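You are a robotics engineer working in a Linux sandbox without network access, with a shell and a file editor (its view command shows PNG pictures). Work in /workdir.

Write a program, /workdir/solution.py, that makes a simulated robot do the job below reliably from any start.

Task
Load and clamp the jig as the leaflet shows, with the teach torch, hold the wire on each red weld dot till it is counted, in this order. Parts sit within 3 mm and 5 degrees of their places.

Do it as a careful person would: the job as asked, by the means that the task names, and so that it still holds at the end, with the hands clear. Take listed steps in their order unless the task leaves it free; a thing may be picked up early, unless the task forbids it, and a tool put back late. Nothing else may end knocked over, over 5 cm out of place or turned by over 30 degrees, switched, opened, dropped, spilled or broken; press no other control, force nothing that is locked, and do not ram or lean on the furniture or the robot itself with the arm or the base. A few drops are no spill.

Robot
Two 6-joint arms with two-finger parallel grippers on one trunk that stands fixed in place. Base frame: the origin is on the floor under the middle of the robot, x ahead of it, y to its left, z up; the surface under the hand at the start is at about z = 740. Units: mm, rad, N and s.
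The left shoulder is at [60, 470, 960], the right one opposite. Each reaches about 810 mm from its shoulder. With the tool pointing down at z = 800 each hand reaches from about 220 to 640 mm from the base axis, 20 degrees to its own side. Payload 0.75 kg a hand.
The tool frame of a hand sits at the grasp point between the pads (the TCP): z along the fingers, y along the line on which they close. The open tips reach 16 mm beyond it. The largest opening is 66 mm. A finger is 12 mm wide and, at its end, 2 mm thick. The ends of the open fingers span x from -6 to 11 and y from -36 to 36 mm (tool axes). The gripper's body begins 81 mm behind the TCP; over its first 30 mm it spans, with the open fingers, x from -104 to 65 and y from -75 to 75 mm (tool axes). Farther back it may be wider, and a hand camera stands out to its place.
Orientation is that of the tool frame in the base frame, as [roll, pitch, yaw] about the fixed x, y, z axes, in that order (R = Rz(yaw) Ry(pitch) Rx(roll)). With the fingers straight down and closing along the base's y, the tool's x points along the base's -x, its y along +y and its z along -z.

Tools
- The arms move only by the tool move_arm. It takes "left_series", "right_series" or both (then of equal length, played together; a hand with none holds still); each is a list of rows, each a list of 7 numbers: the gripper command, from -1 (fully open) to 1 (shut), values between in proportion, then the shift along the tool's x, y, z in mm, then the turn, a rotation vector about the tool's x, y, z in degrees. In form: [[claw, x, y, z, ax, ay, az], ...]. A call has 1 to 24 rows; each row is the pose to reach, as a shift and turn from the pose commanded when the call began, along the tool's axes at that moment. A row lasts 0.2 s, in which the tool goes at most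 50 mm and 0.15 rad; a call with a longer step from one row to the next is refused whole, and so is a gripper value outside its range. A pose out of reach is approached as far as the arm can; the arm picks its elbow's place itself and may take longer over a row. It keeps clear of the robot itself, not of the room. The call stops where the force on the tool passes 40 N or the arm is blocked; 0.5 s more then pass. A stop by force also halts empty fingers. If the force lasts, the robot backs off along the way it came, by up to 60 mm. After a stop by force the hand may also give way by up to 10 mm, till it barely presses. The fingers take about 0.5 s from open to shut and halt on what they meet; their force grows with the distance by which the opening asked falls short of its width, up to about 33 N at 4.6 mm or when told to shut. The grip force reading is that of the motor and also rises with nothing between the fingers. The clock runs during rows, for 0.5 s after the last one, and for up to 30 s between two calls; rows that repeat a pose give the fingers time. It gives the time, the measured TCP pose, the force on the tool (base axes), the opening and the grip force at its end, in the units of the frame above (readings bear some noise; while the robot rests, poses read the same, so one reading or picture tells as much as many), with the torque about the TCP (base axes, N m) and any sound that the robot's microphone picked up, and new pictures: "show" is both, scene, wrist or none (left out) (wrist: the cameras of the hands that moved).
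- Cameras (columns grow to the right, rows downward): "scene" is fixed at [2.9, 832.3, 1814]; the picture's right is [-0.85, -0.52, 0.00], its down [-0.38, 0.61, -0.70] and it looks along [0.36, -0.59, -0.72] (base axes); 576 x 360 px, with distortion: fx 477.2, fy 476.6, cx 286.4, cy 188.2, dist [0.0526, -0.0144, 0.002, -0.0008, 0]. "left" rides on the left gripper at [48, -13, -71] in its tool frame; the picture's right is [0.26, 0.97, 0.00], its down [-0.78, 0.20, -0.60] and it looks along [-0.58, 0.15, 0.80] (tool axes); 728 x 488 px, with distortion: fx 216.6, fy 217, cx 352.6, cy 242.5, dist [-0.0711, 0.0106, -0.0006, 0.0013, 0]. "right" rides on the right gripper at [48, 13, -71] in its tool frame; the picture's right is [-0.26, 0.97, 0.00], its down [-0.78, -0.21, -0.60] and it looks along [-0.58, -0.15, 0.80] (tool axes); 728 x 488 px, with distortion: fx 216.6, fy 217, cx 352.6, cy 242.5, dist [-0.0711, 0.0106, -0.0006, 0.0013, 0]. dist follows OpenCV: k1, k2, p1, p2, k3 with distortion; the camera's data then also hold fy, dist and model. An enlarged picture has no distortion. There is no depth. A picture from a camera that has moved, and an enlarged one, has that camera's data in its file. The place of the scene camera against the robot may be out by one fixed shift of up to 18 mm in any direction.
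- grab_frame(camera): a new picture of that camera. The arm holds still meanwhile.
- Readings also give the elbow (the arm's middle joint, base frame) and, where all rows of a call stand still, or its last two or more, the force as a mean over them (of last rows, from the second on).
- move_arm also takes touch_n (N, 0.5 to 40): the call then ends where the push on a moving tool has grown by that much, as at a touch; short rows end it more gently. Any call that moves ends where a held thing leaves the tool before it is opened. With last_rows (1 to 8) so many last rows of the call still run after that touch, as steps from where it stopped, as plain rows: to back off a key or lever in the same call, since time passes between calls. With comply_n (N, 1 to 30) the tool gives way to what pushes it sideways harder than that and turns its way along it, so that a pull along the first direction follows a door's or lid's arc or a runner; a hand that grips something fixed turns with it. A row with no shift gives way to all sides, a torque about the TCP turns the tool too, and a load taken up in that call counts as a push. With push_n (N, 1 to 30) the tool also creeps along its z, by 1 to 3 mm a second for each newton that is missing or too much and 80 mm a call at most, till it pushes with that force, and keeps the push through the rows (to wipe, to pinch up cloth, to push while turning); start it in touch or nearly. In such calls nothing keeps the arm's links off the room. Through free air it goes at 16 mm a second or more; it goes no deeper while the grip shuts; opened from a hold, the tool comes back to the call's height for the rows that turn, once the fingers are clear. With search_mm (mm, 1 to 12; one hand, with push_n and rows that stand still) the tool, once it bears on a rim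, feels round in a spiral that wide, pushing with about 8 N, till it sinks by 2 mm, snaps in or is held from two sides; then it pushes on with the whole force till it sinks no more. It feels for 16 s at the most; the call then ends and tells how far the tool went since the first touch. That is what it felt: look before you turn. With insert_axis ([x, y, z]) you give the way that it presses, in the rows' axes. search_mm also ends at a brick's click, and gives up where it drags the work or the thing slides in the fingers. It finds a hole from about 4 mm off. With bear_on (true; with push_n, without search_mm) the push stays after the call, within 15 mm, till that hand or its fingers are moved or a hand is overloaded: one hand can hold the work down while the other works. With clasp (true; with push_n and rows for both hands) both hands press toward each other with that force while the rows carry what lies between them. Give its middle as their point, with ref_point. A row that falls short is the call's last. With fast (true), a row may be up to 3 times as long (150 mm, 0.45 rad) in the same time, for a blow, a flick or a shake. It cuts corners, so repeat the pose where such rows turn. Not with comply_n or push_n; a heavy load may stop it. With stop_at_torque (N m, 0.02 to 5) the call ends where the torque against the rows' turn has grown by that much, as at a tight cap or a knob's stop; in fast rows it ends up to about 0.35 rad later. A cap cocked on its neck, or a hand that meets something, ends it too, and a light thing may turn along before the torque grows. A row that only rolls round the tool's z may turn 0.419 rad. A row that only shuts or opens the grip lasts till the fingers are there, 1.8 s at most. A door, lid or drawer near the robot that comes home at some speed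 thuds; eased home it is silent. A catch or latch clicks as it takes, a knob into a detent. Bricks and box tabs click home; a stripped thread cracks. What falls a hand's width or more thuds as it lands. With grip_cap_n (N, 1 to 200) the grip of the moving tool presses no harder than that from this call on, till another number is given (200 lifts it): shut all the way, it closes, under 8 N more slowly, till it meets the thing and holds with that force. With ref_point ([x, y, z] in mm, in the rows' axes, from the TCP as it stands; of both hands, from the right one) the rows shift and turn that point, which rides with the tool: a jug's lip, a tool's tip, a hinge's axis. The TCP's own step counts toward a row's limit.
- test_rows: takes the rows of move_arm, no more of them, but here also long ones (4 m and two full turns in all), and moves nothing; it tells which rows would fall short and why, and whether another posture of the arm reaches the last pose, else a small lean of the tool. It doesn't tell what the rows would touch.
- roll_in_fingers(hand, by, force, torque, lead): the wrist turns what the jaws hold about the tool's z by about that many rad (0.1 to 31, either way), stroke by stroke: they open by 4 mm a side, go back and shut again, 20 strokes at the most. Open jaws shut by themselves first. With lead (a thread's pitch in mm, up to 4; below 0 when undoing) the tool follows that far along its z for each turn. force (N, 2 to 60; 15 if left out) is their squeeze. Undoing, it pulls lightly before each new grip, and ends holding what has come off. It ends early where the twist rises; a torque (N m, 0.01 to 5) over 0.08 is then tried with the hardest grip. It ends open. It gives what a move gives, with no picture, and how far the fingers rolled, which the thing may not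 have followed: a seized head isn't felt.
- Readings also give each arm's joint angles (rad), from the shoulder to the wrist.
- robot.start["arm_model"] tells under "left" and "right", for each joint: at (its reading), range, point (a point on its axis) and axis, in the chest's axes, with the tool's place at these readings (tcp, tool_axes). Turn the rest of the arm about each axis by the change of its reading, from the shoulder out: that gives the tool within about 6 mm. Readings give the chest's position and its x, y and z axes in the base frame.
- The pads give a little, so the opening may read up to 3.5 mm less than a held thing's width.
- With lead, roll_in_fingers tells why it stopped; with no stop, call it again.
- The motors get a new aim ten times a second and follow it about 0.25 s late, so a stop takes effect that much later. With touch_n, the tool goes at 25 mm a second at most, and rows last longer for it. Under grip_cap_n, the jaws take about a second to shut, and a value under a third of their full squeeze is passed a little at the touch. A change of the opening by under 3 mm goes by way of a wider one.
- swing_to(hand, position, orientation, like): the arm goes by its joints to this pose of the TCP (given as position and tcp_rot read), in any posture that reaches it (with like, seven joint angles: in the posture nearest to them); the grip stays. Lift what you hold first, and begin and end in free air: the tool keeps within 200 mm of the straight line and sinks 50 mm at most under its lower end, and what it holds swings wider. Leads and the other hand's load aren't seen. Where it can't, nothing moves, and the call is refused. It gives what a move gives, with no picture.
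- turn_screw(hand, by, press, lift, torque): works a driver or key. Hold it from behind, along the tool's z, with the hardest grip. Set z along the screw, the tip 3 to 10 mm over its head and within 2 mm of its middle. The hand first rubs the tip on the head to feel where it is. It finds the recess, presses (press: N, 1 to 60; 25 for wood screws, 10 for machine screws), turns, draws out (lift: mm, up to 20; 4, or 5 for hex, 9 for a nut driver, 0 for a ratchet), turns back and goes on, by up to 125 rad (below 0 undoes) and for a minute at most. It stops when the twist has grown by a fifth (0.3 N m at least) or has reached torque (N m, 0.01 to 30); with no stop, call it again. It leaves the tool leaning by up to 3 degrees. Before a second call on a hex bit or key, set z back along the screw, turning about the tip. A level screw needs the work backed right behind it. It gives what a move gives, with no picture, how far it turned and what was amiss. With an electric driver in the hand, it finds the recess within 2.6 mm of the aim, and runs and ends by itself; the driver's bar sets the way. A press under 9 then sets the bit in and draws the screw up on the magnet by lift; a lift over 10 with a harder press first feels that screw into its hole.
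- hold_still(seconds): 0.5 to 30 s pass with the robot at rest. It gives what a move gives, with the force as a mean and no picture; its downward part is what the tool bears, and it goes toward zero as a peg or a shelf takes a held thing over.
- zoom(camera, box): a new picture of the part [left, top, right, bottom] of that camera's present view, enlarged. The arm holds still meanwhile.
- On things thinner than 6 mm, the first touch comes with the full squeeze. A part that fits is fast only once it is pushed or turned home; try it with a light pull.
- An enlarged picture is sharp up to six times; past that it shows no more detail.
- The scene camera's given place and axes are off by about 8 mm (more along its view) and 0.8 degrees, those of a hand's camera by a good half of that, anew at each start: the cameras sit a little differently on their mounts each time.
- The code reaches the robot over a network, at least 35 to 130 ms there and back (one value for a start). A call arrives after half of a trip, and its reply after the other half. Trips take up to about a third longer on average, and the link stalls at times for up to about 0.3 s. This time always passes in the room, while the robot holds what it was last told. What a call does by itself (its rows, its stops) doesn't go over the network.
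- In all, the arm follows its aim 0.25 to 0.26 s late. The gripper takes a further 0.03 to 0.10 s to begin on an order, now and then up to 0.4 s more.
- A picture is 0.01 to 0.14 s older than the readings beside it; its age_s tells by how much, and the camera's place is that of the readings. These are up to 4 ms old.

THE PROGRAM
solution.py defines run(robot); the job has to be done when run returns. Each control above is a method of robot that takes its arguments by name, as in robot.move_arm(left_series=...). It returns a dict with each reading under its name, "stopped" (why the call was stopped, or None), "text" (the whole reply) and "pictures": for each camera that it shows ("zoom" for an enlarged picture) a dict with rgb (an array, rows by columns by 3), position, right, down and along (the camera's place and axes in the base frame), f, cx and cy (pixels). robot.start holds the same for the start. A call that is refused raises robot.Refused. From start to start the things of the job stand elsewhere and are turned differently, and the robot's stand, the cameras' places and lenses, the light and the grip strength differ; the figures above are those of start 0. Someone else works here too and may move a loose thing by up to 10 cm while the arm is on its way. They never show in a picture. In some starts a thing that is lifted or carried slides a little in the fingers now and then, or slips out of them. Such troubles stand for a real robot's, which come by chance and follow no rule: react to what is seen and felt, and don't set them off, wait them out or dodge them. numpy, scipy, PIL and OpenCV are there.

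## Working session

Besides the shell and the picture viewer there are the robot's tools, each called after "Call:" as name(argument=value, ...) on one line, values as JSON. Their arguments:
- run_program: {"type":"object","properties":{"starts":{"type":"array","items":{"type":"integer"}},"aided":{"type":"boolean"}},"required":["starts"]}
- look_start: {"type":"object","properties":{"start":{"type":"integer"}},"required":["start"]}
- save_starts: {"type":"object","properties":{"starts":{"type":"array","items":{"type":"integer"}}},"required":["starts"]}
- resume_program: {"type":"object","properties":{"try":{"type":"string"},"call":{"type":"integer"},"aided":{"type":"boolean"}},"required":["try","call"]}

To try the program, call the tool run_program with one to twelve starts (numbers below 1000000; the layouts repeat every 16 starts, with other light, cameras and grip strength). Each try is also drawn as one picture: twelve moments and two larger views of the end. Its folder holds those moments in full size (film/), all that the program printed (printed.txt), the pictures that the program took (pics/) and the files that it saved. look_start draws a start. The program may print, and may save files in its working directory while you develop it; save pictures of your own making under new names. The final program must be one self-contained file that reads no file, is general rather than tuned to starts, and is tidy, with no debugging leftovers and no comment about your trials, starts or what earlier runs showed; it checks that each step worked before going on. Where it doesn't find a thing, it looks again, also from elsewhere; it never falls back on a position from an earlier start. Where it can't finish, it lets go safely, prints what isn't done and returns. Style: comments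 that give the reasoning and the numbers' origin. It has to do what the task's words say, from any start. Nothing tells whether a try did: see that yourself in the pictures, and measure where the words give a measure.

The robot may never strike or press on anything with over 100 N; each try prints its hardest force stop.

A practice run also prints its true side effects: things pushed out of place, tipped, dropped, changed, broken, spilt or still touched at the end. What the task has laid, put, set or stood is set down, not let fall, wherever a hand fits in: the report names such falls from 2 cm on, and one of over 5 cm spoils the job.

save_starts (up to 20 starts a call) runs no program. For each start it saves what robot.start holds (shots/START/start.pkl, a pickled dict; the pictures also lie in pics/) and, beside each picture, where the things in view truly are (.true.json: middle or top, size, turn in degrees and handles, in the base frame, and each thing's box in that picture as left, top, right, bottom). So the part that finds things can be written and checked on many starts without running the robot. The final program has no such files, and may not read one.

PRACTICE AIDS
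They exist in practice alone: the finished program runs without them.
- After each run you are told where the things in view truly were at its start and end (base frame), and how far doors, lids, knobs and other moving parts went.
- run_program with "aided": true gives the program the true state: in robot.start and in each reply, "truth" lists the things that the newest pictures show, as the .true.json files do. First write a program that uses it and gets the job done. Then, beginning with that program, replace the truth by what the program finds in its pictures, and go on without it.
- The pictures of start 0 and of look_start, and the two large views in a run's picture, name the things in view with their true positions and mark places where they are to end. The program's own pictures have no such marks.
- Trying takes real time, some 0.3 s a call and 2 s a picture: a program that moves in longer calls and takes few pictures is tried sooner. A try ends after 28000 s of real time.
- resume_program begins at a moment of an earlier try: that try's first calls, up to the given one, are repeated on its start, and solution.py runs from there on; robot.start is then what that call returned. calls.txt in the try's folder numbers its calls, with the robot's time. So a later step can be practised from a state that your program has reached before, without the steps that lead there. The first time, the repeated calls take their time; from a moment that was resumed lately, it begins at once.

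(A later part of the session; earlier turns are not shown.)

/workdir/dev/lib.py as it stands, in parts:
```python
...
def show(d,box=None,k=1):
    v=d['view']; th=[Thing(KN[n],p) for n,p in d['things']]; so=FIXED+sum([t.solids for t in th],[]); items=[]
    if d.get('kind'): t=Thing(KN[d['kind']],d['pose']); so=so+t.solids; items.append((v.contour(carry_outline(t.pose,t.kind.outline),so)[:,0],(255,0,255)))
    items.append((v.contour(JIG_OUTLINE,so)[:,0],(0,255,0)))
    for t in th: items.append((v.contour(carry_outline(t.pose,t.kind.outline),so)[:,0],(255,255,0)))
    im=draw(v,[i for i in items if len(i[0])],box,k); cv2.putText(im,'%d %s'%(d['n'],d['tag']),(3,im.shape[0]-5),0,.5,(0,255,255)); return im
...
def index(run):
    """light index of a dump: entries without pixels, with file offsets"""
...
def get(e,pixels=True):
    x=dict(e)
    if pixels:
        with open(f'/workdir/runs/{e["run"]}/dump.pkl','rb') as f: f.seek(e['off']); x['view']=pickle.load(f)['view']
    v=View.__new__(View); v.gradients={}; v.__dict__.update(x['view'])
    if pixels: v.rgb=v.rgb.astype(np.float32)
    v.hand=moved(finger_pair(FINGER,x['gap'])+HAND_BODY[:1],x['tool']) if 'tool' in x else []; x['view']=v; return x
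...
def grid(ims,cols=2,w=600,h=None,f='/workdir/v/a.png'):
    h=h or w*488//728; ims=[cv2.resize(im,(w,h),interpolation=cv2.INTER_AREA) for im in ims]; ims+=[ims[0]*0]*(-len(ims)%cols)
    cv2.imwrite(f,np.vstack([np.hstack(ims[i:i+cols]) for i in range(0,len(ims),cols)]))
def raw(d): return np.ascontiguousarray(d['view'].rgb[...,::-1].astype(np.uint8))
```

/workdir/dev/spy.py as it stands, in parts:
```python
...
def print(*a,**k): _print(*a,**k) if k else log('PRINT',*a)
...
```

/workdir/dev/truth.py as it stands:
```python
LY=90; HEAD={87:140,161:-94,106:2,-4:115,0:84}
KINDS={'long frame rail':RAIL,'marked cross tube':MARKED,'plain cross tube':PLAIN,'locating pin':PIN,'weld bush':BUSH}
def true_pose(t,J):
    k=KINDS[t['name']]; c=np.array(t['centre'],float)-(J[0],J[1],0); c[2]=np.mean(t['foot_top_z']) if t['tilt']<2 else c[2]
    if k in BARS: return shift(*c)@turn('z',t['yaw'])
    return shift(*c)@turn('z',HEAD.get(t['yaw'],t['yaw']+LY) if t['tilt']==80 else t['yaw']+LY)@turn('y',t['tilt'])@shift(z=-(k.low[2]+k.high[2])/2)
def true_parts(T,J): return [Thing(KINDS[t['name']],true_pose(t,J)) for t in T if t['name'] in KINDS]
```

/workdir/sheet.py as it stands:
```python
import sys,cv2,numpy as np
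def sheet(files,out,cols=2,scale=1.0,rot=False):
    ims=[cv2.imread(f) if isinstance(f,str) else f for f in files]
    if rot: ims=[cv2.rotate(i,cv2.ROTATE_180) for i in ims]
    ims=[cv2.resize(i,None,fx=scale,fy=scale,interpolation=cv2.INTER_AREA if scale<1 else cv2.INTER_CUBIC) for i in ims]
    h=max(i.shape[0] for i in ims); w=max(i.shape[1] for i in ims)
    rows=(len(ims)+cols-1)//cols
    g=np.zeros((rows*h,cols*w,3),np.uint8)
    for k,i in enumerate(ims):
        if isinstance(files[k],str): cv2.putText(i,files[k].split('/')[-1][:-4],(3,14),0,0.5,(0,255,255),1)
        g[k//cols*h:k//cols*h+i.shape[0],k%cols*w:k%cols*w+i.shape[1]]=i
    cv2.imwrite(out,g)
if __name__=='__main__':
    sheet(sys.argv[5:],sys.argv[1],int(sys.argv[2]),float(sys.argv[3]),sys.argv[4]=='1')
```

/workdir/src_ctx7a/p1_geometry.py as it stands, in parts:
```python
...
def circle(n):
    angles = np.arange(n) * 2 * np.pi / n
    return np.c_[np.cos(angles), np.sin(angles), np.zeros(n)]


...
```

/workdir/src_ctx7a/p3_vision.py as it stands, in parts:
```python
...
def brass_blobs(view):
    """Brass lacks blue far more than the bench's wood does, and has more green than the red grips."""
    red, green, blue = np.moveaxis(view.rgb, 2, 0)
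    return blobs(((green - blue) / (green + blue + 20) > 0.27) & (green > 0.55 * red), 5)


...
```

Call:
run_program(starts=[101,102,103,105,106,107,109,110,111,113,114,115], aided=true)

```text
start 101: the program ran to its end; ended at 1471 s after 718 calls; force stops 0; side effects: none; picture: runs/016_start101/film.png
truly, at the start (base frame, mm): long frame rail middle [457.0, 127.0, 752.0], turned -6.0 degrees; long frame rail middle [390.0, 187.0, 752.0], turned -1.0 degrees; marked cross tube middle [479.0, 287.0, 752.0], turned -15.0 degrees; plain cross tube middle [324.0, 325.0, 752.0], turned -16.0 degrees; marked cross tube middle [618.0, 257.0, 752.0], turned -77.0 degrees; weld bush middle [536.0, -473.0, 758.0], turned 7.0 degrees; weld bush middle [339.0, 20.0, 774.0], turned 135.0 degrees; weld bush middle [365.0, -236.0, 774.0], turned 65.0 degrees; weld bush middle [298.0, -196.0, 758.0], turned 173.0 degrees; locating pin middle [638.0, -309.0, 769.0], turned 20.0 degrees; locating pin middle [335.0, -541.0, 769.0], turned 180.0 degrees; locating pin middle [611.0, 21.0, 769.0], turned -156.0 degrees; teach torch middle [445.0, -435.0, 816.0], turned -180.0 degrees; small weld jig middle [430.0, -90.0, 770.0], turned -90.0 degrees; first jig toggle clamp middle [308.0, -48.0, 795.0], turned to 100.0 degrees (shut 0.0, open 100.0); second jig toggle clamp middle [308.0, -132.0, 795.0], turned to 100.0 degrees (shut 0.0, open 100.0)
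truly, at the end (base frame, mm): long frame rail middle [488.0, -90.0, 768.0], turned -90.0 degrees; long frame rail middle [373.0, -89.0, 768.0], turned 90.0 degrees; marked cross tube middle [430.0, 28.0, 768.0], turned -180.0 degrees; plain cross tube middle [430.0, -89.0, 768.0], turned -180.0 degrees; marked cross tube middle [431.0, -207.0, 768.0], turned -180.0 degrees; weld bush middle [373.0, -171.0, 775.0], turned 86.0 degrees; weld bush middle [488.0, -8.0, 775.0], turned -149.0 degrees; weld bush middle [488.0, -172.0, 775.0], turned 64.0 degrees; weld bush middle [373.0, -7.0, 775.0], turned -27.0 degrees; locating pin middle [430.0, -90.0, 773.0], turned 106.0 degrees; locating pin middle [430.0, -207.0, 773.0], turned -116.0 degrees; locating pin middle [430.0, 27.0, 773.0], turned 116.0 degrees; teach torch middle [446.0, -436.0, 816.0], turned -179.0 degrees; small weld jig middle [430.0, -90.0, 770.0], turned -90.0 degrees; second jig toggle clamp middle [339.0, -132.0, 815.0], turned to -0.0 degrees (shut 0.0, open 100.0); first jig toggle clamp middle [339.0, -48.0, 815.0], turned to -0.0 degrees (shut 0.0, open 100.0)
truly, parts that move: first jig toggle clamp turns from 0 (shut) to 100 (open) degrees: 100 at the start, -0 to 100 on the way, -0 at the end; second jig toggle clamp turns from 0 (shut) to 100 (open) degrees: 100 at the start, -0 to 100 on the way, -0 at the end; fourth jig toggle clamp turns from 0 (shut) to 100 (open) degrees: 100 at the start, -0 to 100 on the way, -0 at the end; third jig toggle clamp turns from 0 (shut) to 100 (open) degrees: 100 at the start, -0 to 100 on the way, -0 at the end

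start 102: the program ran to its end; ended at 1792 s after 881 calls; force stops 0; side effects: none; picture: runs/016_start102/film.png
truly, at the start (base frame, mm): long frame rail middle [495.0, 132.0, 752.0], turned -3.0 degrees; long frame rail middle [473.0, 204.0, 752.0], turned -11.0 degrees; marked cross tube middle [427.0, 380.0, 752.0], turned 41.0 degrees; plain cross tube middle [553.0, 358.0, 752.0], turned -123.0 degrees; marked cross tube middle [660.0, 298.0, 752.0], turned 153.0 degrees; weld bush middle [546.0, -72.0, 774.0], turned 96.0 degrees; weld bush middle [517.0, -155.0, 774.0], turned 90.0 degrees; weld bush middle [529.0, -215.0, 774.0], turned -20.0 degrees; weld bush middle [470.0, -175.0, 774.0], turned 27.0 degrees; locating pin middle [353.0, -279.0, 769.0], turned -159.0 degrees; locating pin middle [703.0, -176.0, 769.0], turned 155.0 degrees; locating pin middle [735.0, -250.0, 769.0], turned 8.0 degrees; teach torch middle [545.0, -435.0, 816.0], turned -180.0 degrees; small weld jig middle [530.0, -90.0, 770.0], turned -90.0 degrees; first jig toggle clamp middle [408.0, -48.0, 795.0], turned to 100.0 degrees (shut 0.0, open 100.0); second jig toggle clamp middle [408.0, -132.0, 795.0], turned to 100.0 degrees (shut 0.0, open 100.0)
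truly, at the end (base frame, mm): long frame rail middle [588.0, -91.0, 768.0], turned -90.0 degrees; long frame rail middle [472.0, -90.0, 768.0], turned -90.0 degrees; marked cross tube middle [531.0, -208.0, 768.0], turned -180.0 degrees; plain cross tube middle [530.0, -90.0, 768.0], turned 0.0 degrees; marked cross tube middle [531.0, 28.0, 768.0], turned -180.0 degrees; weld bush middle [588.0, -8.0, 775.0], turned 118.0 degrees; weld bush middle [588.0, -172.0, 775.0], turned -171.0 degrees; weld bush middle [472.0, -172.0, 775.0], turned 170.0 degrees; weld bush middle [472.0, -8.0, 775.0], turned 158.0 degrees; locating pin middle [530.0, -207.0, 773.0], turned -167.0 degrees; locating pin middle [530.0, 28.0, 773.0], turned -168.0 degrees; locating pin middle [530.0, -90.0, 773.0], turned 72.0 degrees; teach torch middle [552.0, -436.0, 819.0], turned -179.0 degrees; small weld jig middle [530.0, -90.0, 770.0], turned -90.0 degrees; second jig toggle clamp middle [439.0, -132.0, 815.0], turned to 0.1 degrees (shut 0.0, open 100.0); first jig toggle clamp middle [439.0, -48.0, 815.0], turned to 0.1 degrees (shut 0.0, open 100.0)
truly, parts that move: first jig toggle clamp turns from 0 (shut) to 100 (open) degrees: 100 at the start, -0 to 100 on the way, 0.1 at the end; second jig toggle clamp turns from 0 (shut) to 100 (open) degrees: 100 at the start, -0 to 100 on the way, 0.1 at the end; fourth jig toggle clamp turns from 0 (shut) to 100 (open) degrees: 100 at the start, -0 to 100 on the way, -0 at the end; third jig toggle clamp turns from 0 (shut) to 100 (open) degrees: 100 at the start, -0 to 100 on the way, -0 at the end

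start 103: the program ran to its end; ended at 1386 s after 658 calls; force stops 0; side effects: none; picture: runs/016_start103/film.png
truly, at the start (base frame, mm): long frame rail middle [522.0, 281.0, 752.0], turned -5.0 degrees; long frame rail middle [476.0, 386.0, 752.0], turned -5.0 degrees; marked cross tube middle [301.0, 87.0, 752.0], turned 87.0 degrees; plain cross tube middle [452.0, 528.0, 752.0], turned 41.0 degrees; marked cross tube middle [315.0, 483.0, 752.0], turned 60.0 degrees; weld bush middle [471.0, 25.0, 774.0], turned -49.0 degrees; weld bush middle [557.0, 23.0, 774.0], turned -48.0 degrees; weld bush middle [345.0, -67.0, 758.0], turned 138.0 degrees; weld bush middle [685.0, -157.0, 758.0], turned -85.0 degrees; locating pin middle [620.0, 67.0, 769.0], turned 155.0 degrees; locating pin middle [610.0, -234.0, 769.0], turned 28.0 degrees; locating pin middle [296.0, -104.0, 769.0], turned 81.0 degrees; teach torch middle [495.0, -285.0, 816.0], turned -180.0 degrees; small weld jig middle [480.0, 60.0, 770.0], turned -90.0 degrees; first jig toggle clamp middle [358.0, 102.0, 795.0], turned to 100.0 degrees (shut 0.0, open 100.0); second jig toggle clamp middle [358.0, 18.0, 795.0], turned to 100.0 degrees (shut 0.0, open 100.0)
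truly, at the end (base frame, mm): long frame rail middle [537.0, 60.0, 768.0], turned -90.0 degrees; long frame rail middle [422.0, 61.0, 768.0], turned 90.0 degrees; marked cross tube middle [480.0, 177.0, 768.0], turned -180.0 degrees; plain cross tube middle [480.0, 60.0, 768.0], turned 180.0 degrees; marked cross tube middle [479.0, -58.0, 768.0], turned -180.0 degrees; weld bush middle [422.0, 143.0, 775.0], turned -143.0 degrees; weld bush middle [537.0, 141.0, 775.0], turned -40.0 degrees; weld bush middle [537.0, -23.0, 775.0], turned -171.0 degrees; weld bush middle [422.0, -22.0, 775.0], turned -89.0 degrees; locating pin middle [480.0, 177.0, 773.0], turned 100.0 degrees; locating pin middle [480.0, -57.0, 773.0], turned 167.0 degrees; locating pin middle [480.0, 60.0, 773.0], turned 61.0 degrees; teach torch middle [501.0, -283.0, 819.0], turned -178.0 degrees; small weld jig middle [480.0, 60.0, 770.0], turned -90.0 degrees; first jig toggle clamp middle [389.0, 102.0, 815.0], turned to -0.0 degrees (shut 0.0, open 100.0); second jig toggle clamp middle [389.0, 18.0, 815.0], turned to -0.0 degrees (shut 0.0, open 100.0)
truly, parts that move: first jig toggle clamp turns from 0 (shut) to 100 (open) degrees: 100 at the start, -0 to 100 on the way, -0 at the end; second jig toggle clamp turns from 0 (shut) to 100 (open) degrees: 100 at the start, -0 to 100 on the way, -0 at the end; third jig toggle clamp turns from 0 (shut) to 100 (open) degrees: 100 at the start, -0 to 100 on the way, -0 at the end; fourth jig toggle clamp turns from 0 (shut) to 100 (open) degrees: 100 at the start, -0 to 100 on the way, -0 at the end

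start 105: the simulator could not run this start; take another

start 106: the simulator could not run this start; take another

start 107: the program ran to its end; ended at 1404 s after 658 calls; force stops 0; side effects: none; picture: runs/016_start107/film.png
truly, at the start (base frame, mm): long frame rail middle [555.0, -17.0, 752.0], turned -180.0 degrees; long frame rail middle [428.0, 68.0, 752.0], turned 9.0 degrees; marked cross tube middle [305.0, -140.0, 752.0], turned -91.0 degrees; plain cross tube middle [397.0, 222.0, 752.0], turned -115.0 degrees; marked cross tube middle [496.0, 182.0, 752.0], turned -79.0 degrees; weld bush middle [478.0, -443.0, 758.0], turned -170.0 degrees; weld bush middle [312.0, -558.0, 758.0], turned -162.0 degrees; weld bush middle [564.0, -222.0, 774.0], turned -62.0 degrees; weld bush middle [671.0, -358.0, 749.0], turned -4.0 degrees; locating pin middle [391.0, -527.0, 769.0], turned -128.0 degrees; locating pin middle [695.0, -328.0, 769.0], turned -64.0 degrees; locating pin middle [371.0, -659.0, 769.0], turned -117.0 degrees; teach torch middle [495.0, -585.0, 816.0], turned -180.0 degrees; small weld jig middle [480.0, -240.0, 770.0], turned -90.0 degrees; second jig toggle clamp middle [358.0, -282.0, 795.0], turned to 100.0 degrees (shut 0.0, open 100.0); first jig toggle clamp middle [358.0, -198.0, 795.0], turned to 100.0 degrees (shut 0.0, open 100.0)
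truly, at the end (base frame, mm): long frame rail middle [537.0, -240.0, 768.0], turned -90.0 degrees; long frame rail middle [423.0, -240.0, 768.0], turned 90.0 degrees; marked cross tube middle [480.0, -123.0, 768.0], turned 180.0 degrees; plain cross tube middle [480.0, -240.0, 768.0], turned 0.0 degrees; marked cross tube middle [480.0, -358.0, 768.0], turned 0.0 degrees; weld bush middle [423.0, -157.0, 775.0], turned 79.0 degrees; weld bush middle [423.0, -322.0, 775.0], turned -94.0 degrees; weld bush middle [537.0, -158.0, 775.0], turned 176.0 degrees; weld bush middle [537.0, -322.0, 775.0], turned -82.0 degrees; locating pin middle [480.0, -240.0, 773.0], turned -13.0 degrees; locating pin middle [480.0, -122.0, 773.0], turned 42.0 degrees; locating pin middle [480.0, -358.0, 773.0], turned -76.0 degrees; teach torch middle [496.0, -585.0, 816.0], turned -179.0 degrees; small weld jig middle [480.0, -240.0, 770.0], turned -90.0 degrees; first jig toggle clamp middle [389.0, -198.0, 815.0], turned to -0.0 degrees (shut 0.0, open 100.0); second jig toggle clamp middle [389.0, -282.0, 815.0], turned to -0.0 degrees (shut 0.0, open 100.0)
truly, parts that move: second jig toggle clamp turns from 0 (shut) to 100 (open) degrees: 100 at the start, -0 to 100 on the way, -0 at the end; first jig toggle clamp turns from 0 (shut) to 100 (open) degrees: 100 at the start, -0 to 100 on the way, -0 at the end; fourth jig toggle clamp turns from 0 (shut) to 100 (open) degrees: 100 at the start, -0 to 100 on the way, -0 at the end; third jig toggle clamp turns from 0 (shut) to 100 (open) degrees: 100 at the start, -0 to 100 on the way, -0 at the end

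start 109: the program ran to its end; ended at 1662 s after 789 calls; force stops 0; side effects: none; picture: runs/016_start109/film.png
truly, at the start (base frame, mm): long frame rail middle [523.0, 283.0, 752.0], turned -173.0 degrees; long frame rail middle [450.0, 382.0, 752.0], turned -5.0 degrees; marked cross tube middle [295.0, 220.0, 752.0], turned 110.0 degrees; plain cross tube middle [648.0, 409.0, 752.0], turned -161.0 degrees; marked cross tube middle [348.0, 476.0, 752.0], turned -89.0 degrees; weld bush middle [648.0, -141.0, 749.0], turned 0.0 degrees; weld bush middle [342.0, -85.0, 758.0], turned 43.0 degrees; weld bush middle [556.0, -87.0, 774.0], turned 83.0 degrees; weld bush middle [426.0, -233.0, 758.0], turned -168.0 degrees; locating pin middle [648.0, -331.0, 769.0], turned 30.0 degrees; locating pin middle [642.0, -90.0, 769.0], turned -151.0 degrees; locating pin middle [460.0, -344.0, 769.0], turned -50.0 degrees; teach torch middle [495.0, -285.0, 816.0], turned -180.0 degrees; small weld jig middle [480.0, 60.0, 770.0], turned -90.0 degrees; first jig toggle clamp middle [358.0, 102.0, 795.0], turned to 100.0 degrees (shut 0.0, open 100.0); second jig toggle clamp middle [358.0, 18.0, 795.0], turned to 100.0 degrees (shut 0.0, open 100.0)
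truly, at the end (base frame, mm): long frame rail middle [538.0, 60.0, 768.0], turned 90.0 degrees; long frame rail middle [423.0, 60.0, 768.0], turned 90.0 degrees; marked cross tube middle [480.0, 177.0, 768.0], turned 180.0 degrees; plain cross tube middle [480.0, 61.0, 768.0], turned 180.0 degrees; marked cross tube middle [480.0, -57.0, 768.0], turned 180.0 degrees; weld bush middle [538.0, -22.0, 775.0], turned -31.0 degrees; weld bush middle [423.0, 142.0, 775.0], turned -57.0 degrees; weld bush middle [537.0, 141.0, 775.0], turned -171.0 degrees; weld bush middle [423.0, -23.0, 775.0], turned -76.0 degrees; locating pin middle [480.0, -57.0, 773.0], turned 62.0 degrees; locating pin middle [480.0, 178.0, 773.0], turned 82.0 degrees; locating pin middle [480.0, 60.0, 773.0], turned -101.0 degrees; teach torch middle [500.0, -284.0, 819.0], turned -177.0 degrees; small weld jig middle [480.0, 60.0, 770.0], turned -90.0 degrees; first jig toggle clamp middle [389.0, 102.0, 815.0], turned to -0.0 degrees (shut 0.0, open 100.0); second jig toggle clamp middle [389.0, 18.0, 815.0], turned to 0.0 degrees (shut 0.0, open 100.0)
truly, parts that move: first jig toggle clamp turns from 0 (shut) to 100 (open) degrees: 100 at the start, -0 to 100 on the way, -0 at the end; second jig toggle clamp turns from 0 (shut) to 100 (open) degrees: 100 at the start, 0 to 100 on the way, 0 at the end; third jig toggle clamp turns from 0 (shut) to 100 (open) degrees: 100 at the start, -0 to 100 on the way, -0 at the end; fourth jig toggle clamp turns from 0 (shut) to 100 (open) degrees: 100 at the start, -0 to 100 on the way, -0 at the end

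start 110: the simulator could not run this start; take another

start 111: the program ran to its end; ended at 1342 s after 633 calls; force stops 0; side effects: none; picture: runs/016_start111/film.png
truly, at the start (base frame, mm): long frame rail middle [409.0, 84.0, 752.0], turned 177.0 degrees; long frame rail middle [512.0, 271.0, 752.0], turned 63.0 degrees; marked cross tube middle [316.0, 152.0, 752.0], turned 4.0 degrees; plain cross tube middle [313.0, 248.0, 752.0], turned 159.0 degrees; marked cross tube middle [603.0, -21.0, 752.0], turned 119.0 degrees; weld bush middle [485.0, -609.0, 758.0], turned -146.0 degrees; weld bush middle [617.0, -353.0, 758.0], turned -24.0 degrees; weld bush middle [458.0, -255.0, 774.0], turned 104.0 degrees; weld bush middle [375.0, -176.0, 774.0], turned 25.0 degrees; locating pin middle [658.0, -318.0, 769.0], turned -14.0 degrees; locating pin middle [359.0, -491.0, 769.0], turned -95.0 degrees; locating pin middle [603.0, -267.0, 769.0], turned 127.0 degrees; teach torch middle [445.0, -535.0, 816.0], turned -180.0 degrees; small weld jig middle [430.0, -190.0, 770.0], turned -90.0 degrees; first jig toggle clamp middle [308.0, -148.0, 795.0], turned to 100.0 degrees (shut 0.0, open 100.0); second jig toggle clamp middle [308.0, -232.0, 795.0], turned to 100.0 degrees (shut 0.0, open 100.0)
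truly, at the end (base frame, mm): long frame rail middle [488.0, -190.0, 768.0], turned 90.0 degrees; long frame rail middle [372.0, -190.0, 768.0], turned 90.0 degrees; marked cross tube middle [430.0, -308.0, 768.0], turned 180.0 degrees; plain cross tube middle [430.0, -190.0, 768.0], turned 180.0 degrees; marked cross tube middle [430.0, -73.0, 768.0], turned 0.0 degrees; weld bush middle [372.0, -273.0, 775.0], turned -94.0 degrees; weld bush middle [488.0, -272.0, 775.0], turned 154.0 degrees; weld bush middle [372.0, -108.0, 775.0], turned -153.0 degrees; weld bush middle [488.0, -108.0, 775.0], turned -79.0 degrees; locating pin middle [430.0, -190.0, 773.0], turned -83.0 degrees; locating pin middle [430.0, -307.0, 773.0], turned -110.0 degrees; locating pin middle [430.0, -73.0, 773.0], turned 134.0 degrees; teach torch middle [448.0, -535.0, 816.0], turned -179.0 degrees; small weld jig middle [430.0, -190.0, 770.0], turned -90.0 degrees; second jig toggle clamp middle [339.0, -232.0, 815.0], turned to -0.0 degrees (shut 0.0, open 100.0); first jig toggle clamp middle [339.0, -148.0, 815.0], turned to -0.0 degrees (shut 0.0, open 100.0)
truly, parts that move: first jig toggle clamp turns from 0 (shut) to 100 (open) degrees: 100 at the start, -0 to 100 on the way, -0 at the end; second jig toggle clamp turns from 0 (shut) to 100 (open) degrees: 100 at the start, -0 to 100 on the way, -0 at the end; fourth jig toggle clamp turns from 0 (shut) to 100 (open) degrees: 100 at the start, 0 to 100 on the way, 0 at the end; third jig toggle clamp turns from 0 (shut) to 100 (open) degrees: 100 at the start, 0.2 to 100 on the way, 0.2 at the end

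start 113: the program ran to its end; ended at 1104 s after 395 calls; force stops 0; side effects: none; picture: runs/016_start113/film.png
truly, at the start (base frame, mm): long frame rail middle [583.0, 271.0, 752.0], turned 23.0 degrees; long frame rail middle [483.0, 82.0, 752.0], turned 1.0 degrees; marked cross tube middle [393.0, 156.0, 752.0], turned 50.0 degrees; plain cross tube middle [452.0, 15.0, 752.0], turned -13.0 degrees; marked cross tube middle [603.0, 169.0, 752.0], turned 9.0 degrees; weld bush middle [524.0, -615.0, 758.0], turned -160.0 degrees; weld bush middle [575.0, -218.0, 774.0], turned -69.0 degrees; weld bush middle [477.0, -245.0, 774.0], turned -41.0 degrees; weld bush middle [536.0, -150.0, 765.0], turned 87.0 degrees; locating pin middle [369.0, -471.0, 769.0], turned -47.0 degrees; locating pin middle [608.0, -629.0, 769.0], turned 36.0 degrees; locating pin middle [699.0, -281.0, 769.0], turned 69.0 degrees; teach torch middle [545.0, -535.0, 816.0], turned -180.0 degrees; small weld jig middle [530.0, -190.0, 770.0], turned -90.0 degrees; first jig toggle clamp middle [408.0, -148.0, 795.0], turned to 100.0 degrees (shut 0.0, open 100.0); second jig toggle clamp middle [408.0, -232.0, 795.0], turned to 100.0 degrees (shut 0.0, open 100.0)
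truly, at the end (base frame, mm): long frame rail middle [583.0, 271.0, 752.0], turned 23.0 degrees; long frame rail middle [483.0, 82.0, 752.0], turned 1.0 degrees; marked cross tube middle [393.0, 156.0, 752.0], turned 50.0 degrees; plain cross tube middle [452.0, 15.0, 752.0], turned -13.0 degrees; marked cross tube middle [603.0, 169.0, 752.0], turned 9.0 degrees; weld bush middle [524.0, -615.0, 758.0], turned -160.0 degrees; weld bush middle [364.0, -281.0, 758.0], turned 79.0 degrees; weld bush middle [365.0, -324.0, 758.0], turned 36.0 degrees; weld bush middle [364.0, -91.0, 749.0], turned 41.0 degrees; locating pin middle [369.0, -471.0, 769.0], turned -47.0 degrees; locating pin middle [608.0, -629.0, 769.0], turned 36.0 degrees; locating pin middle [699.0, -281.0, 769.0], turned 69.0 degrees; teach torch middle [545.0, -535.0, 816.0], turned -180.0 degrees; small weld jig middle [530.0, -190.0, 770.0], turned -90.0 degrees; second jig toggle clamp middle [408.0, -232.0, 795.0], turned to 100.0 degrees (shut 0.0, open 100.0); first jig toggle clamp middle [408.0, -148.0, 795.0], turned to 100.0 degrees (shut 0.0, open 100.0)
truly, parts that move: first jig toggle clamp turns from 0 (shut) to 100 (open) degrees: 100 at the start, 100 to 100 on the way, 100 at the end; second jig toggle clamp turns from 0 (shut) to 100 (open) degrees: 100 at the start, 100 to 100 on the way, 100 at the end; fourth jig toggle clamp turns from 0 (shut) to 100 (open) degrees: 100 at the start, 100 to 100 on the way, 100 at the end; third jig toggle clamp turns from 0 (shut) to 100 (open) degrees: 100 at the start, 100 to 100 on the way, 100 at the end

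start 114: the program did not end by itself; ended at 29 s after 16 calls; force stops 0; side effects: none; picture: runs/016_start114/film.png
truly, at the start (base frame, mm): long frame rail middle [468.0, 173.0, 752.0], turned 3.0 degrees; long frame rail middle [475.0, 224.0, 752.0], turned -1.0 degrees; marked cross tube middle [340.0, 368.0, 752.0], turned -144.0 degrees; plain cross tube middle [568.0, 362.0, 752.0], turned -30.0 degrees; marked cross tube middle [678.0, 225.0, 752.0], turned 72.0 degrees; weld bush middle [543.0, -77.0, 774.0], turned 95.0 degrees; weld bush middle [646.0, -129.0, 758.0], turned 176.0 degrees; weld bush middle [307.0, -133.0, 758.0], turned -107.0 degrees; weld bush middle [500.0, -323.0, 749.0], turned 161.0 degrees; locating pin middle [673.0, -173.0, 769.0], turned 103.0 degrees; locating pin middle [575.0, -470.0, 769.0], turned 129.0 degrees; locating pin middle [328.0, -434.0, 769.0], turned -172.0 degrees; teach torch middle [495.0, -385.0, 816.0], turned -180.0 degrees; small weld jig middle [480.0, -40.0, 770.0], turned -90.0 degrees; first jig toggle clamp middle [358.0, 2.0, 795.0], turned to 100.0 degrees (shut 0.0, open 100.0); second jig toggle clamp middle [358.0, -82.0, 795.0], turned to 100.0 degrees (shut 0.0, open 100.0)
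truly, at the end (base frame, mm): long frame rail middle [468.0, 173.0, 752.0], turned 3.0 degrees; long frame rail middle [475.0, 224.0, 752.0], turned -1.0 degrees; marked cross tube middle [340.0, 368.0, 752.0], turned -144.0 degrees; plain cross tube middle [568.0, 362.0, 752.0], turned -30.0 degrees; marked cross tube middle [678.0, 225.0, 752.0], turned 72.0 degrees; weld bush middle [543.0, -77.0, 774.0], turned 95.0 degrees; weld bush middle [646.0, -129.0, 758.0], turned 176.0 degrees; weld bush middle [307.0, -133.0, 758.0], turned -107.0 degrees; weld bush middle [500.0, -323.0, 749.0], turned 161.0 degrees; locating pin middle [673.0, -173.0, 769.0], turned 103.0 degrees; locating pin middle [575.0, -470.0, 769.0], turned 129.0 degrees; locating pin middle [328.0, -434.0, 769.0], turned -172.0 degrees; teach torch middle [495.0, -385.0, 816.0], turned -180.0 degrees; small weld jig middle [480.0, -40.0, 770.0], turned -90.0 degrees; first jig toggle clamp middle [358.0, 2.0, 795.0], turned to 100.0 degrees (shut 0.0, open 100.0); second jig toggle clamp middle [358.0, -82.0, 795.0], turned to 100.0 degrees (shut 0.0, open 100.0)
truly, parts that move: first jig toggle clamp turns from 0 (shut) to 100 (open) degrees: 100 at the start, 100 to 100 on the way, 100 at the end; second jig toggle clamp turns from 0 (shut) to 100 (open) degrees: 100 at the start, 100 to 100 on the way, 100 at the end

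start 115: the simulator could not run this start; take another
```

```bash
cd /workdir; free -m | head -2; ls runs | grep 016; for d in runs/016*; do echo "== $d"; tail -3 $d/printed.txt | cut -c1-200; dev/lg $d/ | grep -E "PRINT|!!|END|FAILED|Error" | grep -v click | cut -c1-150 | head -9; done; dev/lg 016_start114 | cut -c1-200
```

```text
               total        used        free      shared  buff/cache   available
Mem:            3984         364        3526          13         324        3620
016_start101
016_start102
016_start103
016_start105
016_start106
016_start107
016_start109
016_start110
016_start111
016_start113
016_start114
016_start115
== runs/016_start101
468 PUT FAILED
615 PRINT Trying again: the teach unit shows no count.
629 PRINT Trying again: the teach unit shows no count.
641 PRINT Trying again: the teach unit shows no count.
653 PRINT Trying again: the teach unit shows no count.
667 PRINT Trying again: the teach unit shows no count.
680 PRINT Trying again: the teach unit shows no count.
693 PRINT Trying again: the teach unit shows no count.
707 PRINT Trying again: the teach unit shows no count.
== runs/016_start102
195 PUT FAILED
208 PUT FAILED
386 PUT FAILED
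478 PUT FAILED
519 PUT FAILED
603 PUT FAILED
881 PRINT The jig is loaded and clamped, and all four dots are counted.
881 END 1792.0 [43 22 10 5 4 2 0 0 1] 177
== runs/016_start103
658 PRINT The jig is loaded and clamped, and all four dots are counted.
658 END 1385.8 [29 16 8 5 4 2] 152
== runs/016_start105
== runs/016_start106
== runs/016_start107
118 PUT FAILED
420 PRINT Trying again: the bush is not where it was.
658 PRINT The jig is loaded and clamped, and all four dots are counted.
658 END 1403.7 [38 18 6 4 1 1 1] 211
== runs/016_start109
197 PUT FAILED
302 PUT FAILED
332 PUT FAILED
460 PUT FAILED
473 PUT FAILED
486 PUT FAILED
590 PUT FAILED
789 PRINT The jig is loaded and clamped, and all four dots are counted.
789 END 1662.1 [44 14 8 4 6 5 0 1] 263
== runs/016_start110
== runs/016_start111
281 PRINT Trying again: the marked tube is not where it was.
633 PRINT The jig is loaded and clamped, and all four dots are counted.
633 END 1341.9 [49 8 6 3 1 1] 172
== runs/016_start113
94 PRINT Trying again: the bush is not where it was.
100 PRINT Trying again: the bush is not where it was.
127 PRINT Trying again: the bush is not where it was.
175 PRINT Trying again: the rail is not where it was.
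206 PRINT Trying again: the marked tube is not where it was.
220 PRINT Trying again: the rail is not where it was.
242 PRINT Trying again: the rail is not where it was.
265 PRINT Trying again: the rail is not where it was.
286 PRINT Trying again: the rail is not where it was.
== runs/016_start114
== runs/016_start115
```

```bash
cd /workdir
ls -la runs/016_start114 runs/016_start105; tail -3 runs/016_start114/calls.txt | cut -c1-200; dev/lg 016_start113 | cut -c1-190 | head -70
```

```text
runs/016_start105:
total 10092
drwxr-xr-x  4 agent agent     4096 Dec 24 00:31 .
drwxr-xr-x 49 agent agent     4096 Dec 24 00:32 ..
drwxr-xr-x  2 agent agent     4096 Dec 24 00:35 .link
-rw-r--r--  1 agent agent 10202911 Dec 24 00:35 dump.pkl
-rw-r--r--  1 agent agent        0 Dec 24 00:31 log.txt
drwxr-xr-x  2 agent agent     4096 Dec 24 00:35 pics
-rw-r--r--  1 agent agent        0 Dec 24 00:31 printed.txt
-rw-r--r--  1 agent agent   109015 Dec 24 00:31 solution.py

runs/016_start114:
total 10660
drwxr-xr-x  4 agent agent    4096 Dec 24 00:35 .
drwxr-xr-x 49 agent agent    4096 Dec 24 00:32 ..
-rw-r--r--  1 agent agent     262 Jan  1  1970 calls.txt
-rw-r--r--  1 agent agent 9140942 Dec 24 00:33 dump.pkl
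drwxr-xr-x  2 agent agent    4096 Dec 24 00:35 film
-rw-r--r--  1 agent agent 1638201 Jan  1  1970 film.png
-rw-r--r--  1 agent agent       0 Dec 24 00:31 log.txt
drwxr-xr-x  2 agent agent    4096 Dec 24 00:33 pics
-rw-r--r--  1 agent agent       0 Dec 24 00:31 printed.txt
-rw-r--r--  1 agent agent  109015 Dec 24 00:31 solution.py
14 27.1 s zoom
15 27.9 s zoom
16 28.5 s zoom
19 spot left c(- 0.0) zooms 8 pi[193 -32]T[24 58.5 0] 0/0 pi[-145 -266]T[15.7 15 0] 0/0 bu[-28 -4]T[-34.2 -44 9] 0/80 bu[68 27]T[23.5 55.3 0] 0/0
31 spot right c(- 0.0) zooms 7 bu[47 -390]T[53.2 35.2 0] 0/0
37 spot right c(- 0.0) zooms 4
49 spot left c(- 0.0) zooms 7 pl[-71 257]T[7.5 52.1 0] 0/0
59 spot right c(- 0.0) zooms 5 pi[178 -46]T[9.4 45.1 0] 0/0 bu[58 2]T[13 29.6 0] 0/0
70 spot right c(0.52 45.9) zooms 5 ma[-75 197]T[62.2 -148.7 0] 90/0
84 spot left c(- 0.0) zooms 5
89 spot right c(0.59 21.0) zooms 1 ra[51 456]T[-2.1 -5.2 0] 0/0 ma[-137 344]T[.3 -2.3 0] 0/0
89 MOVE bush [58 2 780] tilt 0 r-20 -> [-165 90 764] cost 8
94 spot right c(0.80 2.9) zooms 2 bu[46 -27]T[1.2 .7 0] 0/0
94 exam c(0.80 2.9) 0.04 mv 0.0 T[13 29.6 0] 0/0
94 PRINT Trying again: the bush is not where it was.
94 MOVE bush [68 27 780] tilt 0 r-20 -> [-165 90 764] cost 7
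100 spot right c(0.84 1.5) zooms 3 bu[0 44]T[-2 -.5 -.3] 80/80
100 exam c(0.84 1.5) 0.17 mv 0.0 T[23.5 55.3 0] 0/0
100 PRINT Trying again: the bush is not where it was.
100 MOVE bush [46 -27 780] tilt 0 r+10 -> [-165 -90 764] cost 7
104 exam c(0.80 1.8) 0.89 mv 1.3 T[.2 -.1 0] 0/0
117 grip c(0.82 1.3) 0.73/1 mv 1.2 [-164.6 -89.3 778.7] T[.4 .6 -1.3] 0/0
121 MOVE bush [0 44 766] tilt 80 r-80 -> [-165 90 750] cost 9
127 spot right c(0.76 0.4) zooms 2 bu[-53 -55]T[0 -.5 0] 0/0
127 exam c(0.76 0.4) 0.45 mv 0.0 T[-2 -.5 -.3] 80/80
127 PRINT Trying again: the bush is not where it was.
134 spot right c(0.82 1.4) zooms 5 bu[-1 42]T[-2.3 -2.2 -.3] 80/80
134 MOVE bush [-1 42 766] tilt 80 r-65 -> [-165 105 750] cost 9
137 exam c(0.77 0.5) 0.63 mv 3.0 T[-.4 .1 -.3] 80/80
147 grip c(0.82 0.3) 0.55/109 mv 3.5 [-164.2 103.4 761.1] T[.7 -.5 -1.9] 80/76
151 MOVE bush [-53 -55 780] tilt 0 r-0 -> [-165 -135 764] cost 7
155 exam c(0.81 0.8) 0.80 mv 0.4 T[.1 -.1 0] 0/0
165 grip c(0.78 0.6) 0.75/1 mv 0.7 [-166 -134.8 779.1] T[.1 .3 .1] 0/0
170 MOVE rail [51 456 752] tilt 0 NONE
170 DRAG left [35.3 444.9 760.5] [22.2 476.2 760.5]
175 exam c(- 0.0) 0.05 mv 0.0 T[-2.1 -5.2 0] 0/0
175 PRINT Trying again: the rail is not where it was.
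179 spot left c(- 0.0) zooms 2 ra[64 508]T[10.9 47.4 0] 0/0
182 spot left c(- 0.0) zooms 1
187 spot left c(- 0.0) zooms 1
192 spot left c(- 0.0) zooms 1
198 spot right c(0.78 0.5) zooms 1 ra[-47 271]T[-.5 -1.1 0] 0/0
198 MOVE rail [-47 271 752] tilt 0 NONE
198 MOVE rail [64 508 752] tilt 0 NONE
198 MOVE plain tube [-71 257 752] tilt 0 NONE
198 MOVE marked tube [-137 344 752] tilt 0 l-0@0 -> [-129 420 752] cost 7
206 spot left c(- 0.0) zooms 3
206 exam c(- 0.0) 0.04 mv 0.0 T[.3 -2.3 0] 0/0
206 PRINT Trying again: the marked tube is not where it was.
214 spot left c(- 0.0) zooms 6
217 spot left c(- 0.0) zooms 1 ma[-127 402]T[9.6 56.2 0] 0/0
217 MOVE rail [-47 271 752] tilt 0 l+35@-60 -> [-129 312 752] cost 27
220 exam c(- 0.0) 0.13 mv 0.0 T[-.5 -1.1 0] 0/0
220 PRINT Trying again: the rail is not where it was.
223 spot left c(- 0.0) zooms 1
228 spot left c(- 0.0) zooms 3
231 spot left c(- 0.0) zooms 1
236 spot right c(0.76 0.4) zooms 1 ra[-47 271]T[-.3 -1.2 0] 0/0
236 MOVE rail [-47 271 752] tilt 0 l+35@-60 -> [-129 312 752] cost 27
242 exam c(- 0.0) 0.13 mv 0.0 T[-.3 -1.2 0] 0/0
242 PRINT Trying again: the rail is not where it was.
246 spot left c(- 0.0) zooms 2
251 spot left c(- 0.0) zooms 3
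254 spot left c(- 0.0) zooms 1
259 spot right c(0.77 0.4) zooms 1 ra[-48 271]T[-.7 -1.1 0] 0/0
259 MOVE rail [-48 271 752] tilt 0 l+35@-60 -> [-129 312 752] cost 27
265 exam c(- 0.0) 0.15 mv 0.0 T[-.7 -1.1 0] 0/0
265 PRINT Trying again: the rail is not where it was.
268 spot left c(- 0.0) zooms 1
272 spot left c(- 0.0) zooms 2
275 spot left c(- 0.0) zooms 1
280 spot right c(0.75 0.2) zooms 1 ra[-47 271]T[-.5 -1.2 0] 0/0
280 MOVE rail [-47 271 752] tilt 0 l+35@-60 -> [-129 312 752] cost 27
```

```bash
cd /workdir/dev; export OMP_NUM_THREADS=1 OPENBLAS_NUM_THREADS=1; dmesg 2>/dev/null | grep -i -E "killed process" | tail -5 | cut -c1-200; cat > /tmp/s.py <<'E'
import sys; sys.path.insert(0,'/workdir/dev')
from lib import *
ims=[]
for e in [e for e in index('016_start113') if e['tag']!='zoom'][:2]:
    d=get(e); im=show(d); b=brass_blobs(d['view']); print(len(b))
    for p in b: cv2.circle(im,tuple(map(int,p)),3,(255,0,0),1)
    ims.append(im)
I=[e for e in index('016_start101') if 608<e['n']<617]; print([(e['n'],e['side']) for e in I])
ims+=[raw(get(I[-4])),raw(get(I[-3]))]
grid(ims,2,600)
E
python3 /tmp/s.py; ./lg 016_start101 | grep -A12 "^[0-9]* TORCH \[" | cut -c1-170
```

```text
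22
21
[(609, 'scene'), (611, 'right'), (613, 'right'), (615, 'right')]
579 TORCH [5.4 0 11.4 0 -173 0] [(-74.0, 24.0), (-50.0, 24.0), (-104.0, 24.0), (-62.0, 27.0)]
580 count 0
583 TORCH seen c(0.90 0.3) 0.77 [-.3 1 -.4 -.9 .7 -.1] [(array([ 15., -345., 816.]), -180.0, 0)]
592 grip c(0.90 0.3) 0.78/1 mv 2.6 [40.5 -345 890.1] 
595 grip c(0.94 0.7) 0.76/1 mv 0.6 [-4.4 -253.8 915.9] 
598 count 1 [-1.5 1 -1.6]
602 grip c(0.89 0.4) 0.76/1 mv 0.5 [130.7 -228.2 909.8] 
615 PRINT Trying again: the teach unit shows no count.
618 grip c(0.89 0.3) 0.86/1 mv 1.6 [132.3 -227.6 911.2] 
629 PRINT Trying again: the teach unit shows no count.
632 grip c(0.91 0.2) 0.85/1 mv 9.4 [133 -225.8 910] 
641 PRINT Trying again: the teach unit shows no count.
644 grip c(0.91 0.2) 0.86/1 mv 0.9 [132.6 -224.7 915.5] 
```

View /workdir/v/a.png

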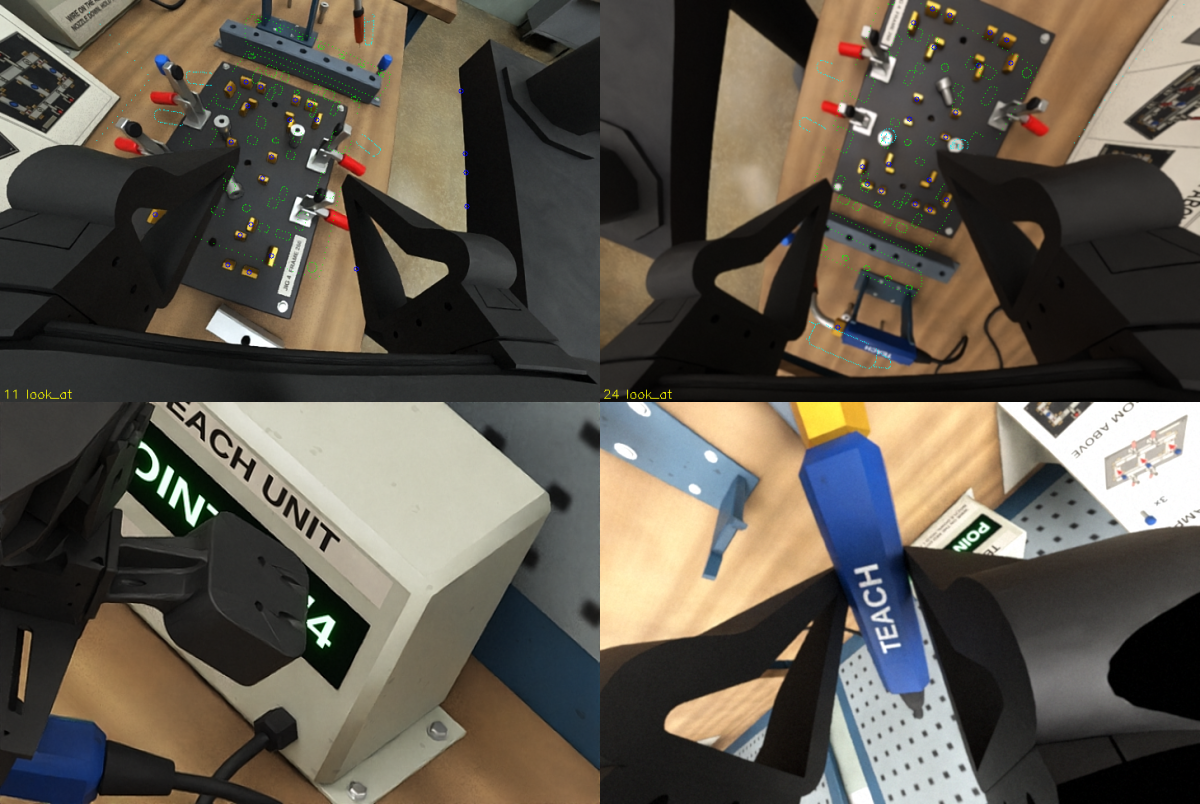

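```bash
cd /workdir/dev; for s in 102 109; do echo == $s; ./lg 016_start$s | grep -B2 "PUT FAILED" | grep -v -E "^--|PUT" | cut -c1-120; done; for s in 102 103 107 109 111; do ./lg 016_start$s | grep -E "count|TORCH seen" | sed 's/(array//; s/TORCH seen c([^)]*)//; s/^[0-9]* //; s/count //; s/PRINT.*//' | tr '\n' ' '; echo; done
```

```text
== 102
187 grip c(0.64 0.6) 0.49/109 mv 0.7 [56.3 -.5 795.1] T[.3 -1.5 3.1] 0/0
193 grip c(0.51 0.4) 0.81/109 mv 7.8 [58.5 0.9 774.1] T[.5 -.1 .1] 2/0
199 grip c(0.58 0.2) 0.66/109 mv 2.1 [56.9 1.6 796.7] T[-.1 .6 .2] 0/0
207 grip c(- 0.0) 0.82/1 mv 0.6 [60.3 1.2 778.8] T[.3 1.2 .3] 1/0
376 grip c(0.72 0.6) 0.87/1 mv 1.8 [.5 -117.5 807.4] T[.5 .5 .8] 0/0
385 grip c(0.66 0.7) 0.86/1 mv 0.7 [3 -113.9 787.6] T[.1 .1 .6] 1/0
471 grip c(0.74 0.3) 0.60/109 mv 2.9 [.3 -118.1 835.7] T[-1.1 -2.4 .8] 9/0
477 grip c(0.69 0.2) 0.69/109 mv 2.8 [2.6 -115.5 816] T[-.5 -1.6 -2] 1/9
510 grip c(0.83 0.4) 0.95/1 mv 4.6 [57.1 82.8 817.3] T[-.8 -.2 -2.7] 1/3
518 grip c(0.80 0.4) 0.95/1 mv 1.9 [59.1 84.2 800.9] T[.1 1.8 -4.1] 5/4
595 grip c(0.80 0.5) 0.75/1 mv 1.0 [-57.7 -83 821.2] T[.3 -.1 .2] 0/0
602 grip c(0.81 0.3) 0.72/1 mv 1.0 [-54 -80.5 805.2] T[-.2 -.7 .2] 2/3
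== 109
188 grip c(0.80 0.1) 0.80/1 mv 0.3 [.3 -1 806.3] T[.3 0 .8] 0/0
196 grip c(0.82 0.3) 0.67/1 mv 4.5 [-.2 -3.3 781.4] T[-1.2 -.3 -1.6] 3/0
290 exam c(0.81 0.2) 0.83 mv 1.2 T[.3 .2 .6] 82/82
302 grip c(0.70 0.5) 0.71/109 mv 1.4 [1.6 118.7 836.5] T[0 2.5 .5] 6/1
327 grip c(0.69 0.4) 0.76/1 mv 1.5 [-.7 118.3 836.3] T[-.8 .5 .3] 1/1
331 grip c(0.75 0.2) 0.84/1 mv 0.2 [.7 117.1 815.1] T[-.3 0 .1] 1/2
454 grip c(0.78 0.2) 0.91/1 mv 4.0 [-56.9 83.5 818.6] T[1.5 .6 -2.4] 4/1
459 grip c(0.78 0.2) 0.87/1 mv 0.7 [-55.2 82.2 801.6] T[2 1.3 -3.4] 2/6
464 grip c(0.80 0.2) 0.86/1 mv 0.6 [-55.5 81 823.7] T[2.7 1.9 -3.3] 2/7
472 grip c(0.77 0.2) 0.80/1 mv 1.1 [-58.1 79 802.1] T[1.9 1 -2.9] 1/8
477 grip c(0.80 0.1) 0.84/1 mv 0.4 [-57.6 81.3 823.1] T[2.5 1.3 -2.9] 1/8
485 grip c(0.78 0.1) 0.80/1 mv 0.5 [-55.9 82.8 801.3] T[3 1.7 -2.7] 1/11
580 grip c(0.84 0.2) 0.81/1 mv 0.7 [-57.7 -82 822.9] T[-.7 .1 -.1] 0/0
589 grip c(0.81 0.1) 0.75/1 mv 0.8 [-54.7 -79 805.3] T[.1 -.1 .3] 2/3
0  0.78 [-.6 1 .1 .8 .1 -.1] [([ 15., -345., 816.]), -180.0, 0)] 0 [-.3 .3 -.3] 0 [-.2 .2 -.6] 0 [-.2 -.2 -1.1] 0 [-.2 .1 -1.9] 0 [-.4 -.1 -2.4] 0 [-1.4 -.1 -7.5] 0 [-2.3 -.4 12.5] 0 [0 .1 -1.2] 0 [-.1 .3 -1.6] 0 [-.2 .2 -1.5] 0 [-.5 .1 -2] 0 [-.3 0 -2.7] 0 [-.4 0 -4.2] 0 [.4 .1 15.8] 1 [2.1 .5 -.3] 1 [-.5 .3 -.7] 1 [.2 .4 -1.3] 1 [-1.5 .7 -3] 1 [-1.7 .6 -3.2] 1 [-1.1 .1 -3.9] 1 [-.7 -.6 -5.2] 1 [-2.3 -1.3 11.8] 1 [-.3 -.2 -4.4] 1 [-.2 -.8 18.7] 2 [1 .5 -4] 3 [1.5 -.5 -3] 3 [0 .6 -.8] 3 [-1.4 -.4 -3.6] 3 [-1.5 -.2 -3.9] 3 [-1.6 .2 -4.9] 3 [-2.6 -2 11.7] 3 [.6 -.4 -1.4] 3 [.6 -.6 -2] 4 [.9 -.4 -2.4]  0.75 [1.9 .4 5.4 -1.6 -5.8 .9] [([ 22., -346., 819.]), -179.0, 7)]  
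0  0.80 [-.1 1.1 -.1 1 .3 -.1] [([ 15., -345., 816.]), -180.0, 0)] 1 [.4 .1 -1.2] 2 [-.7 -.8 -3.2] 3 [1.9 .3 -1.5] 4 [-.3 -.4 -1.4]  0.77 [.3 3.5 4.3 -.6 -6.3 2.1] [([ 21., -343., 819.]), -178.0, 7)]  
0  0.71 [-1.7 .9 -.5 1.1 -.8 0] [([ 15., -345., 816.]), -180.0, 0)] 1 [-.5 -.5 -1.5] 1 [-2.4 .1 -2.3] 1 [-1.4 .7 -3.1] 1 [-1.6 .8 -3.4] 1 [-1.8 .4 -4] 1 [-6.8 .3 12.3] 2 [-1.3 -1.4 -2.3] 3 [.2 -.3 -.2] 4 [.1 -.6 -1.2]  0.71 [.2 1.2 -.2 .7 -.5 1.1] [([ 16., -345., 816.]), -179.0, 0)]  
0  0.79 [-.1 1 -.1 .6 .3 -.1] [([ 15., -345., 816.]), -180.0, 0)] 1 [2 .7 -.9] 2 [.4 .2 -2.2] 3 [.1 .2 -.6] 4 [-.8 -.7 -2.5]  0.76 [-.2 3.7 5.3 -.1 -7.3 2.9] [([ 20., -344., 819.]), -177.0, 8)]  
0  0.83 [-.8 1.2 0 1.4 0 -.1] [([ 15., -345., 816.]), -180.0, 0)] 1 [-1.6 -.1 -2.2] 1 [1.3 .2 -2.3] 2 [.6 .2 -3.9] 3 [-1 -.5 -2] 4 [-1.4 -.6 -1.9]  0.69 [2.7 1.2 -.8 -.1 -.7 1.1] [([ 18., -345., 816.]), -179.0, 0)]  
```

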